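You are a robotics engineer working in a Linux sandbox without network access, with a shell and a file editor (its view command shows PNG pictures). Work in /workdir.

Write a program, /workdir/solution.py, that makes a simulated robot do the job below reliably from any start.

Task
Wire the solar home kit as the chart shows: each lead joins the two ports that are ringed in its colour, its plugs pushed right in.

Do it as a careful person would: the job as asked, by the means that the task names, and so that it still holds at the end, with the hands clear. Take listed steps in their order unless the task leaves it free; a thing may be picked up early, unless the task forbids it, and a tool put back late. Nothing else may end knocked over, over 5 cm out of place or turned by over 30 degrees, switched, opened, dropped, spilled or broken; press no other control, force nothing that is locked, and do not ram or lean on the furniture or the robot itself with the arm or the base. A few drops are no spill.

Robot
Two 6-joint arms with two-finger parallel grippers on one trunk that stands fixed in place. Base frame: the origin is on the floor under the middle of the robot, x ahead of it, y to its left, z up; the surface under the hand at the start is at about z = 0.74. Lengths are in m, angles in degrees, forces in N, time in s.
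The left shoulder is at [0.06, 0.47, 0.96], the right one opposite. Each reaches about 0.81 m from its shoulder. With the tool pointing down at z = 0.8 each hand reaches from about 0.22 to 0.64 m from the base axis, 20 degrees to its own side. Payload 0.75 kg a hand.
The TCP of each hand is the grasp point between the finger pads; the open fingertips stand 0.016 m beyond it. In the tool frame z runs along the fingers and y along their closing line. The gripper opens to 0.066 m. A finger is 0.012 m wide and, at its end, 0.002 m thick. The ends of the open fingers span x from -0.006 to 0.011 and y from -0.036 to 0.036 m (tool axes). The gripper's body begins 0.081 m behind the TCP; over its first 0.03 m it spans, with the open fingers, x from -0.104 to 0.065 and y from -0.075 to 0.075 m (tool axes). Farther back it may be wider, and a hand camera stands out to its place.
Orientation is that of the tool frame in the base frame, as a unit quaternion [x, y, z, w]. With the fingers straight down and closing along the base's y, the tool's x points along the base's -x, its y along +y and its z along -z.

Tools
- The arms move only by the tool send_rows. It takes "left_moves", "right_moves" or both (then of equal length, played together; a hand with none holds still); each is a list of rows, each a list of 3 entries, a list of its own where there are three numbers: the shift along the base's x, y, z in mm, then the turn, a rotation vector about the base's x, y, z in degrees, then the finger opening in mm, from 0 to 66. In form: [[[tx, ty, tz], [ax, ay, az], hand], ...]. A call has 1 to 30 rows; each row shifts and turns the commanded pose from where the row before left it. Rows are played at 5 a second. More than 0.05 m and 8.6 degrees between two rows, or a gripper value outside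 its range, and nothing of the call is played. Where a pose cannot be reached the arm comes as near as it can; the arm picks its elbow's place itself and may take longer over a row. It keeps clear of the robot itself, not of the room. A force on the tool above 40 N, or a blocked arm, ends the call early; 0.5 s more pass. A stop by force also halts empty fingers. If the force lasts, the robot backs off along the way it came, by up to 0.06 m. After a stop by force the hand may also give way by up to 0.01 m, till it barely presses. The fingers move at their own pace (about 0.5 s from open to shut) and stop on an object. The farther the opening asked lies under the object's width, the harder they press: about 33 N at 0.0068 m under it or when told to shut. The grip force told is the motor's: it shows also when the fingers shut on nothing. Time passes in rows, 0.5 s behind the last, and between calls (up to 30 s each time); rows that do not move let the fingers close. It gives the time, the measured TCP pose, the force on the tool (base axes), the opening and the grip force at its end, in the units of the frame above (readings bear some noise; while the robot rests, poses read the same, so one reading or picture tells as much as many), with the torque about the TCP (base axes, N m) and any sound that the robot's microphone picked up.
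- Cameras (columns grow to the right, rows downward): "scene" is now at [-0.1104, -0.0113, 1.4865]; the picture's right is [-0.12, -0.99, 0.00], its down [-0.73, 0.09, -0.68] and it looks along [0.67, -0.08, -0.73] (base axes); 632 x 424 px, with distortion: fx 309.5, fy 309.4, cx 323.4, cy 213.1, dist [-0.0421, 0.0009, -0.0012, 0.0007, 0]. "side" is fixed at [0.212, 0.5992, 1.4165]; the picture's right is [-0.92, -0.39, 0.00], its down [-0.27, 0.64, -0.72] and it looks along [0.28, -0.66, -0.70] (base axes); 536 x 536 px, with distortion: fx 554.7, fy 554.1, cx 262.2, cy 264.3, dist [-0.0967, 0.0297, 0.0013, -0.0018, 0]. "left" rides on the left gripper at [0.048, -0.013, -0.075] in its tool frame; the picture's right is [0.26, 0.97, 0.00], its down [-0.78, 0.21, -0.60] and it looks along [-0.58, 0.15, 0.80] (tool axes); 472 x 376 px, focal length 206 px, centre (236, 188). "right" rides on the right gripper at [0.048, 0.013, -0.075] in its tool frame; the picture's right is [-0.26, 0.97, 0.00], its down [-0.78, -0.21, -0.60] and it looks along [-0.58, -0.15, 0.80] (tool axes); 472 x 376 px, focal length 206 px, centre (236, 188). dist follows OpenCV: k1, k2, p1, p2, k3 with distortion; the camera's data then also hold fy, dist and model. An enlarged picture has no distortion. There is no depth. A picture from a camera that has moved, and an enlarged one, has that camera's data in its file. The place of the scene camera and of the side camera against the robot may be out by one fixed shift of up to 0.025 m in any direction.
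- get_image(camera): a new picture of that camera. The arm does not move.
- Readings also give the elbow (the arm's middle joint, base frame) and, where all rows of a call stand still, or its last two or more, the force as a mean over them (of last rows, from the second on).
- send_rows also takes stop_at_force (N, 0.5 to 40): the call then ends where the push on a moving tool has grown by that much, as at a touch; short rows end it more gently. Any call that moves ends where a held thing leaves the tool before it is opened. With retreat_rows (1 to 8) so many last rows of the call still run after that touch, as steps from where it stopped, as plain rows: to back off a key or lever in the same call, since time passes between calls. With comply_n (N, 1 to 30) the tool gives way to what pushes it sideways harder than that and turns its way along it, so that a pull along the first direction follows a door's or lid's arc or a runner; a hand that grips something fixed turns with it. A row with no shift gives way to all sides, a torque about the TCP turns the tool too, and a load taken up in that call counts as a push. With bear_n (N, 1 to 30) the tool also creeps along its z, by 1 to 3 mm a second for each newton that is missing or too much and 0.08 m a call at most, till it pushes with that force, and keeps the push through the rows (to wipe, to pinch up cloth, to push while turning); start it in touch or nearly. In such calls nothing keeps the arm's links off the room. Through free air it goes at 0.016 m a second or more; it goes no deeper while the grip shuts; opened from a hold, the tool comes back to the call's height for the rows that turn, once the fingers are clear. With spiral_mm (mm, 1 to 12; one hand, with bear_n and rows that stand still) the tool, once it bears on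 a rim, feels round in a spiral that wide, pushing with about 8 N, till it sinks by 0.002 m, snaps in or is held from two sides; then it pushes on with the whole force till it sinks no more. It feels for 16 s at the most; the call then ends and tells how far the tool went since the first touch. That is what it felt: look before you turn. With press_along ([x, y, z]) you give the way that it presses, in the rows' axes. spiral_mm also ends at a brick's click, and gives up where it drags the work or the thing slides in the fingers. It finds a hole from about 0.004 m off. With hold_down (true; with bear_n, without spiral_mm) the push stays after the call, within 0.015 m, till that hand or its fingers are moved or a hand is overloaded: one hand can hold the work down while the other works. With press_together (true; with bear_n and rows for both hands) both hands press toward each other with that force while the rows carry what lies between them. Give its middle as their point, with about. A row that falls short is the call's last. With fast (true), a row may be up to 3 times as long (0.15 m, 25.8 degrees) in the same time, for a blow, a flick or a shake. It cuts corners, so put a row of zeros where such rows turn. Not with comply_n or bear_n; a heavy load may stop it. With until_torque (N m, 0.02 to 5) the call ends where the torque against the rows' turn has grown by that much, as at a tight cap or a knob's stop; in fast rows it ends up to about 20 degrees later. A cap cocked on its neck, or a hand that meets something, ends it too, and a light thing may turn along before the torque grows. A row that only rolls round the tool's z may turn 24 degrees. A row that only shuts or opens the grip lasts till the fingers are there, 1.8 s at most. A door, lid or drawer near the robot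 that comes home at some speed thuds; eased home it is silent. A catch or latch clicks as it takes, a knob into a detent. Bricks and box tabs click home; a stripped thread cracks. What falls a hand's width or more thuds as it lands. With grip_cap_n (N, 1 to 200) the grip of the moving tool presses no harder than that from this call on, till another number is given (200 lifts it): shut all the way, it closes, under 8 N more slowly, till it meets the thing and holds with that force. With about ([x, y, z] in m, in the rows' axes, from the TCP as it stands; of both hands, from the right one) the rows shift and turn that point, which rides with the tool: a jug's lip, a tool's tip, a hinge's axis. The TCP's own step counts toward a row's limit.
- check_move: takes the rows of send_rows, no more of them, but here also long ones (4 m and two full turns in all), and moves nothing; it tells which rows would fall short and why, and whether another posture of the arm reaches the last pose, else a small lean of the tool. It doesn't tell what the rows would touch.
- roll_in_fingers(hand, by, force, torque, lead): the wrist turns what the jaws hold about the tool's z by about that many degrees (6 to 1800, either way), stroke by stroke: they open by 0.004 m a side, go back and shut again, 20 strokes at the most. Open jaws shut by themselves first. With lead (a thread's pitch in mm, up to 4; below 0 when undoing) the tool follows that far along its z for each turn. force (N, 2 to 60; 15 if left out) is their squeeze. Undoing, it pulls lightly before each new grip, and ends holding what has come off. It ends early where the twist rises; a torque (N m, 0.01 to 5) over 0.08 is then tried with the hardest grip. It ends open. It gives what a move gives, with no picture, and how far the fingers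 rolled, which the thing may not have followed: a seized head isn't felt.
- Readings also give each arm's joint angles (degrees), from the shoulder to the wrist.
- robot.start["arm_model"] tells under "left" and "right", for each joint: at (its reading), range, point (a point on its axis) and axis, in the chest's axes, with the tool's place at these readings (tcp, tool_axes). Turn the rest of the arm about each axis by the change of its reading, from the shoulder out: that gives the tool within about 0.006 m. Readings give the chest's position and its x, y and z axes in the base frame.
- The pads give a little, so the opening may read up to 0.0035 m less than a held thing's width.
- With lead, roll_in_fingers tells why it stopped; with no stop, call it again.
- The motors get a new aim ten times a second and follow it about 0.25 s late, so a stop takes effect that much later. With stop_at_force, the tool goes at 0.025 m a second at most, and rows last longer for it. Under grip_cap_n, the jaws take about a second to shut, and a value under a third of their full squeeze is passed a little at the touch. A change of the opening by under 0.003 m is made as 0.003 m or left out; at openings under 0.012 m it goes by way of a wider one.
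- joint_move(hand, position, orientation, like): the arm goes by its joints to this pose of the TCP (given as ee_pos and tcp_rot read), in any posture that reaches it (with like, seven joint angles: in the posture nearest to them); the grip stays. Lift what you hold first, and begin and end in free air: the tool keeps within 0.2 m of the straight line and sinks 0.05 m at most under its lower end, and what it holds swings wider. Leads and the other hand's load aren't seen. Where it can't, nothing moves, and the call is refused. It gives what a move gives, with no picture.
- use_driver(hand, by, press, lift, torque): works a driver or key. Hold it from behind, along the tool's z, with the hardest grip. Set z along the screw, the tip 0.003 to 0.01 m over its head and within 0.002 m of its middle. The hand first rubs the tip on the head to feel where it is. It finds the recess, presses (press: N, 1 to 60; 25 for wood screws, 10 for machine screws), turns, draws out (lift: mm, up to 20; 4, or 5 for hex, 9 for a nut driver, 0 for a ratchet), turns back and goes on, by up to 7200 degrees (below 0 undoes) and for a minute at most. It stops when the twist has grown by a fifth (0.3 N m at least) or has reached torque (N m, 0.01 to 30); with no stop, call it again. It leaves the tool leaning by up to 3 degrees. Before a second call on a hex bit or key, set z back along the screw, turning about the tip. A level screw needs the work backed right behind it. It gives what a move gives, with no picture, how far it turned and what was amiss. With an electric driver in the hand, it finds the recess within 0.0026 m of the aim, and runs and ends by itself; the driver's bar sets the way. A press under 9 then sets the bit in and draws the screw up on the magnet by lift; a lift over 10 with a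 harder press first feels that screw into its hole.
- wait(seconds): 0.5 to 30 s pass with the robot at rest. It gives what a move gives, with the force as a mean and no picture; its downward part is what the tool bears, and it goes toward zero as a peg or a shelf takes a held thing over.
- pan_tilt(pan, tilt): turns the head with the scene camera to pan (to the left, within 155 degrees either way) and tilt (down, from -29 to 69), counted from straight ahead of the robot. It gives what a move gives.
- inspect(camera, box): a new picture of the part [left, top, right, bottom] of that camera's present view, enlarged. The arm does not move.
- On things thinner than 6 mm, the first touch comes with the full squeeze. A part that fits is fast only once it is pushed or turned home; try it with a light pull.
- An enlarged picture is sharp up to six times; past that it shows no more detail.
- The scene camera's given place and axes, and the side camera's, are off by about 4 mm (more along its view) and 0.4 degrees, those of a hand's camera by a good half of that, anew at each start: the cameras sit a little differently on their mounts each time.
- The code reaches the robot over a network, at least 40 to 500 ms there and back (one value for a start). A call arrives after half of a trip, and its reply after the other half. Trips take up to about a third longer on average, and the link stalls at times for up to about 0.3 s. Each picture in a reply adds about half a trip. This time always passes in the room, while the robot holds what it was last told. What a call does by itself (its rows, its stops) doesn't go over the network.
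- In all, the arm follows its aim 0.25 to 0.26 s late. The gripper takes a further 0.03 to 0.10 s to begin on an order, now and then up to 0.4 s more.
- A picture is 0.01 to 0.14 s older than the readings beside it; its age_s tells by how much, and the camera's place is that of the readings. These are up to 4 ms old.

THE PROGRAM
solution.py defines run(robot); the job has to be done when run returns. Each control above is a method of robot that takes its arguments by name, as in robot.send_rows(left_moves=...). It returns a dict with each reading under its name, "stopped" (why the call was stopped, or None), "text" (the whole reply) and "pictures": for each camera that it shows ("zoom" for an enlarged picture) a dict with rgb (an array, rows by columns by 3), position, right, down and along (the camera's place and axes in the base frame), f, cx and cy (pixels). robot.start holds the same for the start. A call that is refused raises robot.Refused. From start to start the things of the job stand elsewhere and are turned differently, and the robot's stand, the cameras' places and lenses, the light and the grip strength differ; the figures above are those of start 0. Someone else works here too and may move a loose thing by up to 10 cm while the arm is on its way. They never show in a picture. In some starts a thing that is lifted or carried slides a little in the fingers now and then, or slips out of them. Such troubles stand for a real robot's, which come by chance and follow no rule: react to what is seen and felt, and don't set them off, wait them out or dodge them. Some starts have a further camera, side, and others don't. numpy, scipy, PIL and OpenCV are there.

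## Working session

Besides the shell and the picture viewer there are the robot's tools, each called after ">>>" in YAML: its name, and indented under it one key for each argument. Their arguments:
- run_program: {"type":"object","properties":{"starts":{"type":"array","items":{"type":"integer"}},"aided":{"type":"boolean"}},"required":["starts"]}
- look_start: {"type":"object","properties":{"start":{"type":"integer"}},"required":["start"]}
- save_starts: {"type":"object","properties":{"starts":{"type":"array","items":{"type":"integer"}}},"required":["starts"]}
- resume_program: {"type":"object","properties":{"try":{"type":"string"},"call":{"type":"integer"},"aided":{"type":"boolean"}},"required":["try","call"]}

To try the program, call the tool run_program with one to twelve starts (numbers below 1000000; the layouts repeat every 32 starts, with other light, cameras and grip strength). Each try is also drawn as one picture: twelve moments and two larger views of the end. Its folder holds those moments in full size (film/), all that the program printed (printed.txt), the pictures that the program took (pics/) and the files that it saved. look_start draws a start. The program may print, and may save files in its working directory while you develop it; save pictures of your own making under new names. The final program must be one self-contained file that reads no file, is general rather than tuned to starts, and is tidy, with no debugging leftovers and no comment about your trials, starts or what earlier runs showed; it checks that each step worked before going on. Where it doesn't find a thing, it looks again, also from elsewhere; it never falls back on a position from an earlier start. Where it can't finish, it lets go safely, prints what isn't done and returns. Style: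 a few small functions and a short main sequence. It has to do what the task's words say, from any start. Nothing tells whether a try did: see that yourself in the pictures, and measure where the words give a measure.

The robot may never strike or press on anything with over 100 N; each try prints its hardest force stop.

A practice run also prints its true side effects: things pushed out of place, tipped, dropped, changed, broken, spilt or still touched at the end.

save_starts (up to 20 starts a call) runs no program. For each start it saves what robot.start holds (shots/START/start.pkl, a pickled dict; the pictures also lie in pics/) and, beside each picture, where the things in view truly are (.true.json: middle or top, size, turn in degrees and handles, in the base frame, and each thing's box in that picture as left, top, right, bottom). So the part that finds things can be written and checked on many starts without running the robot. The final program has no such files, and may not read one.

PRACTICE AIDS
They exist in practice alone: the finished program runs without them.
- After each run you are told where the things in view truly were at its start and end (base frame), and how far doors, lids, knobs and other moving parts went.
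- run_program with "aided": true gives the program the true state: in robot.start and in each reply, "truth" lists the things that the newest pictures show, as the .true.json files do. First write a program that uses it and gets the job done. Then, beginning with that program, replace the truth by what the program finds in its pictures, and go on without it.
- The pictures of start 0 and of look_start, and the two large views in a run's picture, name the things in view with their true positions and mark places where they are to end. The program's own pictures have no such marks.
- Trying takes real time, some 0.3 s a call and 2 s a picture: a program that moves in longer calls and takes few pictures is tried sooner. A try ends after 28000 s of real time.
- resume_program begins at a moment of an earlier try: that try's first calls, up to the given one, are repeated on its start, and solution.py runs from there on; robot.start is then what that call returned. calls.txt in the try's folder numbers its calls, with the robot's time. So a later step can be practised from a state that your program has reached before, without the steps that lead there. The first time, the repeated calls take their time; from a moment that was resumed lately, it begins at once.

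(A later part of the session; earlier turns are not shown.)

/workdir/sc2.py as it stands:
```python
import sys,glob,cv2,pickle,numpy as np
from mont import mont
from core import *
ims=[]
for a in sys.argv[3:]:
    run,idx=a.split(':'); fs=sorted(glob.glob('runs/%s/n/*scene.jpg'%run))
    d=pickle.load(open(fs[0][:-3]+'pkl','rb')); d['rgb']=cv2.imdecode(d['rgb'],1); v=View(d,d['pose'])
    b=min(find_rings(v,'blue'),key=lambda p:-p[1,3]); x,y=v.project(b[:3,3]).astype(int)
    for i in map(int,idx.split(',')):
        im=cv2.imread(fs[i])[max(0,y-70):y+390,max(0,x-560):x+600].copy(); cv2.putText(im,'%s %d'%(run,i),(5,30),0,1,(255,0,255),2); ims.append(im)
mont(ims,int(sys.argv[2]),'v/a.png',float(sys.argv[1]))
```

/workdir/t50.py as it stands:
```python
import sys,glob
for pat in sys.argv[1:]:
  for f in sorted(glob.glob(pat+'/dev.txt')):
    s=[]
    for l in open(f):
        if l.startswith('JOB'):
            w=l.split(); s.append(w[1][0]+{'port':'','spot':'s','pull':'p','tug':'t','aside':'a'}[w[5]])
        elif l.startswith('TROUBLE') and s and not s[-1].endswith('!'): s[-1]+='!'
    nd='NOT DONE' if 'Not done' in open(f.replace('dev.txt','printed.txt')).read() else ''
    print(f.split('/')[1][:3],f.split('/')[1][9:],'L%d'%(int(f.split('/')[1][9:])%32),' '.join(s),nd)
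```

```bash
cd /workdir; python3 t50.py 'runs/046*'; grep  "JOB\|TROUBLE\|^in\|NB\|STOP" runs/046_start575/dev.txt | cut -c1-150
```

```text
046 557 L13 w ws w bp b b g g yp y y rp r r 
046 558 L14 w w bp b b w! gp g! g! gs g gt! gt! gt! gt! gt gt! gt! gt! gt yp y y! y! y rp rp r r gs NOT DONE
046 561 L17 w w! w bp bs b b gp g gs g yp y y r r 
046 563 L19 w w bp b b gp gp g g yp y y r r 
046 568 L24 w w w! w bp b b gp g! g g rp r r yp yp y y 
046 569 L25 w w bp bs b b g g g yp y y rt rt rp rp r r 
046 573 L29 w w bp bs b b g g yp y y rp rp r r 
046 575 L31 w w bp b b! b b b! b! wt w w w w gp gs g g b w w w w w w w yp y y rp r r w NOT DONE
046 595 L19 w w bp b b gp gp g g yp yp y y r r 
046 600 L24 w w bp b b! bt b gp! g g g rp r r yp y y r r 
in
JOB white right 20 8 port -282 0 c3.0
STOP stopped in row 2 (right hand): the arm was blocked; the commanded pose is now the measured one
NB unsnapped [ 4.7  0.1 -0.6  1.5  0.6  0.3]
in w-1:0.9
JOB white right 40 0 port -66 0 c6.2
in w1:0.7 w-1:0.6
JOB blue left 20 0 pull c2.3
in w1:0.7 w-1:0.4
JOB blue left 30 0 port 0 0 c11.8
in b1:0.8 w1:0.7 w-1:0.5
JOB blue right 20 0 port -135 0 c6.5
TROUBLE carry the fingers have not closed on the blue plug alone
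in b1:0.7 w1:0.6 w-1:0.3
JOB blue right 30 0 port -135 0 c8.3
NB unsnapped [ 7.6 -0.  -0.5 -0.2  0.8  0.6]
in b1:0.7 b-1:-2.7 w-1:0.1
JOB blue right 20 0 port -135 0 c3.7
NB unsnapped [ 8.1 -0.5 -0.5 -0.3  2.1  0.5]
in b1:0.7 b-1:-2.8 w-1:-0.0
JOB blue right 20 0 port -135 0 c3.9
TROUBLE carry the fingers have not closed on the blue plug alone
in b1:0.7 b-1:-3.7 w-1:-0.1
JOB blue right 30 0 port -135 0 c5.6
TROUBLE carry the blue plug is not seen in the fingers
in b1:0.7 w-1:-0.1
JOB white right 20 0 tug c5.6
in b1:0.7 w-1:-0.2
JOB white right 20 0 port -66 0 c3.0
NB not flat 0.0109
NB nearest [ 0.   0.  -0.  -0.2  0.3  0.2]
NB nearest [ 0.   0.  -0.  -0.8  1.5  1. ]
in b1:0.6 w-1:-0.2
JOB white right 20 0 port -66 0 c1.1
NB not flat 0.0109
in b1:0.6 w-1:-0.2
JOB white right 20 0 port -66 0 c1.1
NB not flat 0.0109
in b1:0.6 w-1:-0.2
JOB white right 20 0 port -66 0 c1.1
NB not flat 0.0109
in b1:0.6 w-1:-0.2
JOB green left 20 0 pull c0.4
in b1:0.6 w-1:-0.2
JOB green left 20 0 spot -212 0 c7.5
in b1:0.6 w-1:-0.2
JOB green right 20 0 port -212 0 c3.0
in b1:0.6 g-1:0.9 w-1:-0.2
JOB green right 40 0 port -33 0 c2.9
in b1:0.6 g1:0.7 g-1:0.9 w-1:-0.2
JOB blue right 20 8 port -135 0 c5.3
in b1:0.6 b-1:0.8 g1:0.7 g-1:0.9 w-1:-0.2
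JOB white right 20 0 port -66 0 c1.2
NB not flat 0.0109
NB nearest [ 0.   0.  -0.  -0.3  0.5  0.3]
in b1:0.6 b-1:0.8 g1:0.7 g-1:0.9 w-1:-0.2
JOB white right 20 0 port -66 0 c1.2
NB not flat 0.0109
in b1:0.6 b-1:0.8 g1:0.7 g-1:0.8 w-1:-0.2
JOB white right 20 0 port -66 0 c1.2
NB not flat 0.0109
NB nearest [ 0.   0.  -0.  -0.1  0.2  0.1]
NB nearest [ 0.   0.  -0.  -0.6  1.   0.7]
in b1:0.5 b-1:0.8 g1:0.7 g-1:0.9 w-1:-0.2
JOB white right 20 0 port -66 0 c1.2
NB not flat 0.0109
in b1:0.5 b-1:0.8 g1:0.7 g-1:0.8 w-1:-0.2
JOB white right 20 0 port -66 0 c1.2
NB not flat 0.0109
NB nearest [ 0.  0. -0. -0.  0.  0.]
in b1:0.6 b-1:0.8 g1:0.7 g-1:0.9 w-1:-0.2
JOB white right 20 0 port -66 0 c1.2
NB not flat 0.0109
in b1:0.5 b-1:0.8 g1:0.7 g-1:0.8 w-1:-0.2
JOB white right 20 0 port -66 0 c1.2
NB not flat 0.0109
NB nearest [ 0.   0.  -0.  -0.3  0.5  0.3]
in b1:0.5 b-1:0.8 g1:0.7 g-1:0.9 w-1:-0.2
JOB yellow left 20 0 pull c0.4
in b1:0.5 b-1:0.8 g1:0.7 g-1:0.9 w-1:-0.2
JOB yellow left 20 0 port 65 0 c1.3
in y-1:0.6 b1:0.5 b-1:0.8 g1:0.7 g-1:0.8 w-1:-0.3
JOB yellow left 20 0 port 275 0 c1.1
in y1:0.6 y-1:0.7 b1:0.5 b-1:0.8 g1:0.7 g-1:0.8 w-1:-0.2
JOB red left 20 0 pull c0.4
in y1:0.6 y-1:0.7 b1:0.5 b-1:0.8 g1:0.7 g-1:0.8 w-1:-0.2
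JOB red left 20 0 port 33 0 c1.1
in y1:0.6 y-1:0.7 r-1:0.4 b1:0.5 b-1:0.8 g1:0.7 g-1:0.8 w-1:-0.2
JOB red left 20 0 port 155 0 c1.1
in y1:0.6 y-1:0.7 r1:0.7 r-1:0.4 b1:0.4 b-1:0.8 g1:0.7 g-1:0.8 w-1:-0.2
JOB white right 20 0 port -66 0 c1.2
NB not flat 0.0109
in y1:0.6 y-1:0.7 r1:0.6 r-1:0.4 b1:0.5 b-1:0.8 g1:0.7 g-1:0.8 w-1:-0.3
```

```bash
cd /workdir && grep  "JOB\|TROUBLE\|loose\|NB\|STOP\|spot " runs/046_start558/dev.txt | cut -c1-170 | sed -n 10,70p
```

```text
JOB blue right 20 0 port -135 0 c1.1
loose y:315,138,99,c0.0 y:342,-194,-62,c4.5 r:246,143,94,c0.0 r:275,-197,-79,c4.8 b:338,83,83,c4.9 g:346,-365,-73,c0.0 g:243,-39,96,c5.9
JOB blue right 20 0 port 0 0 c6.0
NB unsnapped [ 5.3  0.6  1.1  0.2  2.4 -1.2]
loose y:315,138,99,c0.0 y:342,-194,-63,c9.1 r:246,143,94,c0.0 r:275,-197,-79,c5.0 g:346,-365,-73,c0.0 g:243,-39,96,c5.9
JOB white right 20 0 port -283 0 c1.3
STOP stopped in row 2 (right hand): the held thing left the tool; the commanded pose is now the measured one
NB lag [0. 0. 0. 0. 0. 0.] [1.5, 1.1, 0.6]
TROUBLE carry stopped in row 2 (right hand): the held thing left the tool; the commanded pose is now the measured one
loose y:315,138,99,c0.0 y:342,-194,-62,c9.3 r:246,143,94,c0.0 r:275,-197,-79,c4.9 g:346,-365,-73,c0.0 g:243,-39,96,c5.9
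  spot [-150.  390.] 93
JOB green left 0 8 pull c10.8
loose y:314,138,98,c0.0 y:342,-194,-63,c8.8 r:246,149,115,c0.0 r:273,-181,-90,c0.0 g:312,307,92,c0.0 g:291,-28,-82,c12.9
JOB green right 20 0 port -213 0 c15.6
TROUBLE carry the fingers have not closed on the green plug alone
loose y:314,138,98,c0.0 y:342,-194,-63,c8.9 r:273,-181,-90,c0.0 r:246,149,115,c0.0 g:312,307,92,c0.0 g:292,-28,-82,c13.2
JOB green right 10 0 port -213 0 c19.1
TROUBLE carry the fingers have not closed on the green plug alone
loose y:314,138,98,c0.0 y:342,-194,-63,c8.9 r:273,-181,-90,c0.0 r:246,149,115,c0.0 g:312,307,92,c0.0 g:292,-28,-82,c13.2
  spot [-105.  135.] 53
JOB green left 10 0 spot -33 0 c21.8
loose y:314,138,98,c0.0 y:342,-194,-63,c8.9 r:273,-181,-91,c0.0 r:246,149,116,c2.4 g:366,54,8,c0.0 g:291,-29,-74,c10.9
JOB green right 30 0 port -33 0 c1.3
loose y:314,138,98,c0.0 y:342,-194,-63,c8.9 r:273,-182,-91,c0.0 r:245,152,112,c0.0 g:290,-29,-70,c9.9
  spot [-105.  120.] 110
JOB green right 20 0 tug c5.3
TROUBLE tug the fingers have not closed on the green cord alone
loose y:314,138,99,c0.0 y:342,-194,-63,c8.9 r:273,-182,-91,c0.0 r:245,152,112,c0.0 g:290,-29,-70,c9.9
  spot [-195.  105.] 137
JOB green left 0 0 tug c6.7
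TROUBLE tug the fingers have not closed on the green cord alone
loose y:314,138,98,c0.0 y:342,-194,-63,c8.9 r:273,-181,-91,c0.0 r:245,152,112,c0.0 g:291,-29,-79,c11.0
  spot [-105.  120.] 110
JOB green right 20 0 tug c5.5
TROUBLE tug the fingers have not closed on the green cord alone
loose y:314,138,98,c0.0 y:342,-194,-63,c8.8 r:273,-181,-91,c0.0 r:245,152,112,c0.0 g:291,-29,-79,c11.0
  spot [-195.  120.] 134
JOB green left 0 0 tug c7.0
TROUBLE tug the fingers have not closed on the green cord alone
loose y:314,138,98,c0.0 y:342,-194,-63,c8.8 r:273,-181,-91,c0.0 r:245,152,112,c0.0 g:290,-29,-72,c10.2
  spot [-105.  120.] 110
JOB green right 10 0 tug c7.4
loose y:314,138,98,c0.0 y:342,-194,-63,c8.9 r:273,-180,-89,c0.0 r:254,141,124,c0.0 g:293,-33,-89,c13.6
  spot [-180.  165.] 169
JOB green left 10 0 tug c8.3
TROUBLE tug the fingers have not closed on the green cord alone
loose y:314,138,98,c0.0 y:342,-194,-63,c8.8 r:273,-180,-90,c0.0 r:254,141,124,c0.0 g:293,-33,-89,c13.6
  spot [-195.  105.] 137
JOB green left 0 0 tug c10.6
TROUBLE tug the fingers have not closed on the green cord alone
loose y:314,138,98,c0.0 y:342,-194,-63,c8.9 r:274,-180,-96,c0.0 r:254,140,123,c0.0 g:297,-31,-97,c7.4
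  spot [-165.  180.] 164
JOB green left 10 0 tug c10.4
NB lag [-0.1 -1.4  3.1  0.7 -4.8 -0.7] [-5.5, 8.1, 2.5]
TROUBLE tug something holds the left hand back
loose y:314,138,98,c0.0 y:342,-194,-63,c8.9 r:274,-180,-96,c0.0 r:254,140,123,c0.0 g:297,-31,-97,c7.4
  spot [-180.  165.] 169
JOB green left 10 0 tug c11.9
loose y:314,138,98,c0.0 y:342,-194,-63,c9.0 r:277,-174,-104,c0.0 r:255,141,126,c0.0 g:318,29,-138,c6.0
  spot [-195.  465.] 98
JOB yellow left 20 0 pull c1.3
```

```bash
cd /workdir && python3 sc2.py 0.44 3 046_start575:4,5,6,9,10,11,12,13,14 046_start558:5,7,8,11,12,16 2>&1 | tail -3;  grep -A12 "JOB green.*tug" runs/046_start558/dev.txt | grep "JOB\|down\|cord\|TROUBLE" | cut -c1-150 | head -40
```

```text
JOB green right 20 0 tug c5.3
  down [-0.3  2.  -0.2 -0.2  0.1  0.2] [-0.7, -1.9, 2.0]
  down [ 0.8 -0.1  1.5 -0.5  0.1  0.2] [-4.6, -6.7, 2.1]
TROUBLE tug the fingers have not closed on the green cord alone
JOB green left 0 0 tug c6.7
  down [-0.2 -0.7 -0.3  0.1  0.1 -0.3] [-1.6, 3.9, 2.5]
TROUBLE tug the fingers have not closed on the green cord alone
JOB green right 20 0 tug c5.5
  down [ 1.1  0.9  0.5  0.3 -0.2  0.2] [1.9, 1.1, 1.6]
TROUBLE tug the fingers have not closed on the green cord alone
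JOB green left 0 0 tug c7.0
  down [ 0.5  0.9 -3.3 -0.3  0.6 -0.3] [0.3, 1.5, 3.7]
  down [-1.6 -0.1  0.9 -0.3  0.6 -0.3] [1.7, -2.3, 1.4]
TROUBLE tug the fingers have not closed on the green cord alone
JOB green right 10 0 tug c7.4
  down [ 2.2 -0.8  2.7 -0.1  0.1 -0.1] [0.6, 2.1, 1.4]
  down [ 0.5  2.3  3.  -0.8  0.1 -0. ] [-4.9, -7.1, 0.3]
  cord 0.0028 0.742024563902949
JOB green left 10 0 tug c8.3
  down [ 0.1  1.3  0.9 -0.4  0.   0.5] [-5.4, 7.7, 1.5]
  down [-1.1  0.3  0.9 -0.1 -0.3  0.5] [-2.8, 4.4, -0.7]
TROUBLE tug the fingers have not closed on the green cord alone
JOB green left 0 0 tug c10.6
  down [ 1.5 -0.8 -3.7 -0.3  0.4 -0. ] [-2.7, 3.6, 1.9]
  down [ 0.4 -1.2  0.5 -0.4  0.5 -0. ] [3.1, -4.3, 3.4]
TROUBLE tug the fingers have not closed on the green cord alone
JOB green left 10 0 tug c10.4
TROUBLE tug something holds the left hand back
JOB green left 10 0 tug c11.9
  down [-1.4 -1.2 -0.5  0.1  0.1  0.1] [0.7, -0.9, 2.2]
  down [-0.1 -0.   1.6  0.4 -0.3  0.1] [-6.2, 7.5, 1.3]
  cord 0.0022 0.7394446811534542
```

View /workdir/v/a.png

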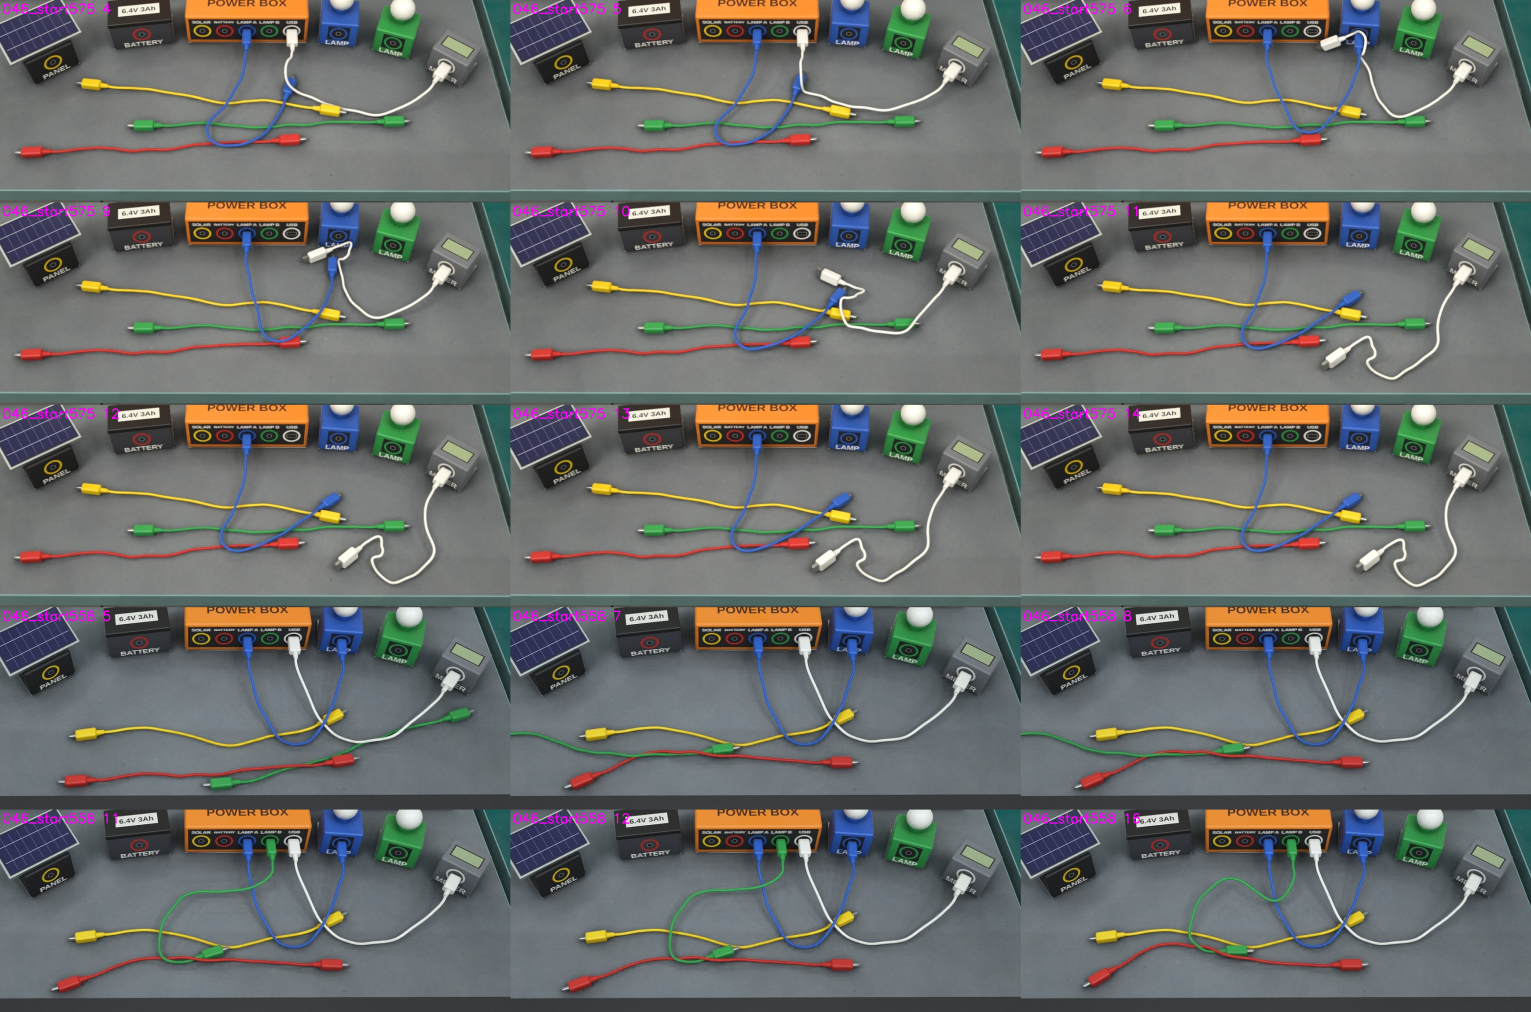

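```bash
cd /workdir && ls && wc -l core.py arm.py job.py && cat build.sh final.sh && mkdir -p v9 && cp core.py arm.py job.py v9/
```

```text
__pycache__
arm.py
arm_v1.py
build.sh
cal1.py
cal2.py
cc
core.py
core_v1.py
core_v2.py
crop.py
dbg.py
dev.py
devlib.py
dims.py
exp.py
expbase.py
fallback_v2.py
final.sh
heldset.py
id2.pkl
jb.py
job.py
job_norun.py
job_v1.py
kin.py
layouts.pkl
lint.py
mont.py
mosaics.pkl
pics
push.pkl
runs
sc.py
sc2.py
shots
solution.py
st.py
start0
summ.py
t0.py
t1.py
t10.py
t11.py
t12.py
t13.py
t14.py
t15.py
t16.py
t17.py
t18.py
t19.py
t2.py
t20.py
t21.py
t22.py
t23.py
t24.py
t25.py
t26.py
t27.py
t28.py
t29.py
t3.py
t30.py
t31.py
t32.py
t33.py
t34.py
t35.py
t36.py
t37.py
t38.py
t39.py
t4.py
t40.py
t41.py
t42.py
t43.py
t44.py
t45.py
t46.py
t47.py
t48.py
t49.py
t5.py
t50.py
t51.py
t6.py
t7.py
t8.py
t9.py
v
v1_dev.py
v2
v3
v4
v5
v6
v7
v8
vis.py
  349 core.py
  262 arm.py
  648 job.py
 1259 total
#!/bin/bash
cd /workdir
( cat core.py; echo; echo "import sys; sys.path.insert(0,'/workdir')"; echo "from dev import *"; for f in "$@"; do grep -v '^from \(core\|arm\|job\) import' $f; echo; done ) > solution.py
python3 -m py_compile solution.py
#!/bin/bash
cd /workdir
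python3 - <<'P'
import re
parts=[]
for f in ('core.py','arm.py','job.py'):
    lines=[l for l in open(f).read().split('\n') if not re.match(r'\s*(log\(|note\(|self\.last =|from (core|arm|job) import)',l)]
    parts.append('\n'.join(lines).strip('\n'))
open('solution.py','w').write('\n\n\n'.join(parts)+'\n')
P
python3 -m py_compile solution.py && wc -l solution.py && grep -n "log(\|note(\|fmt(" solution.py
```

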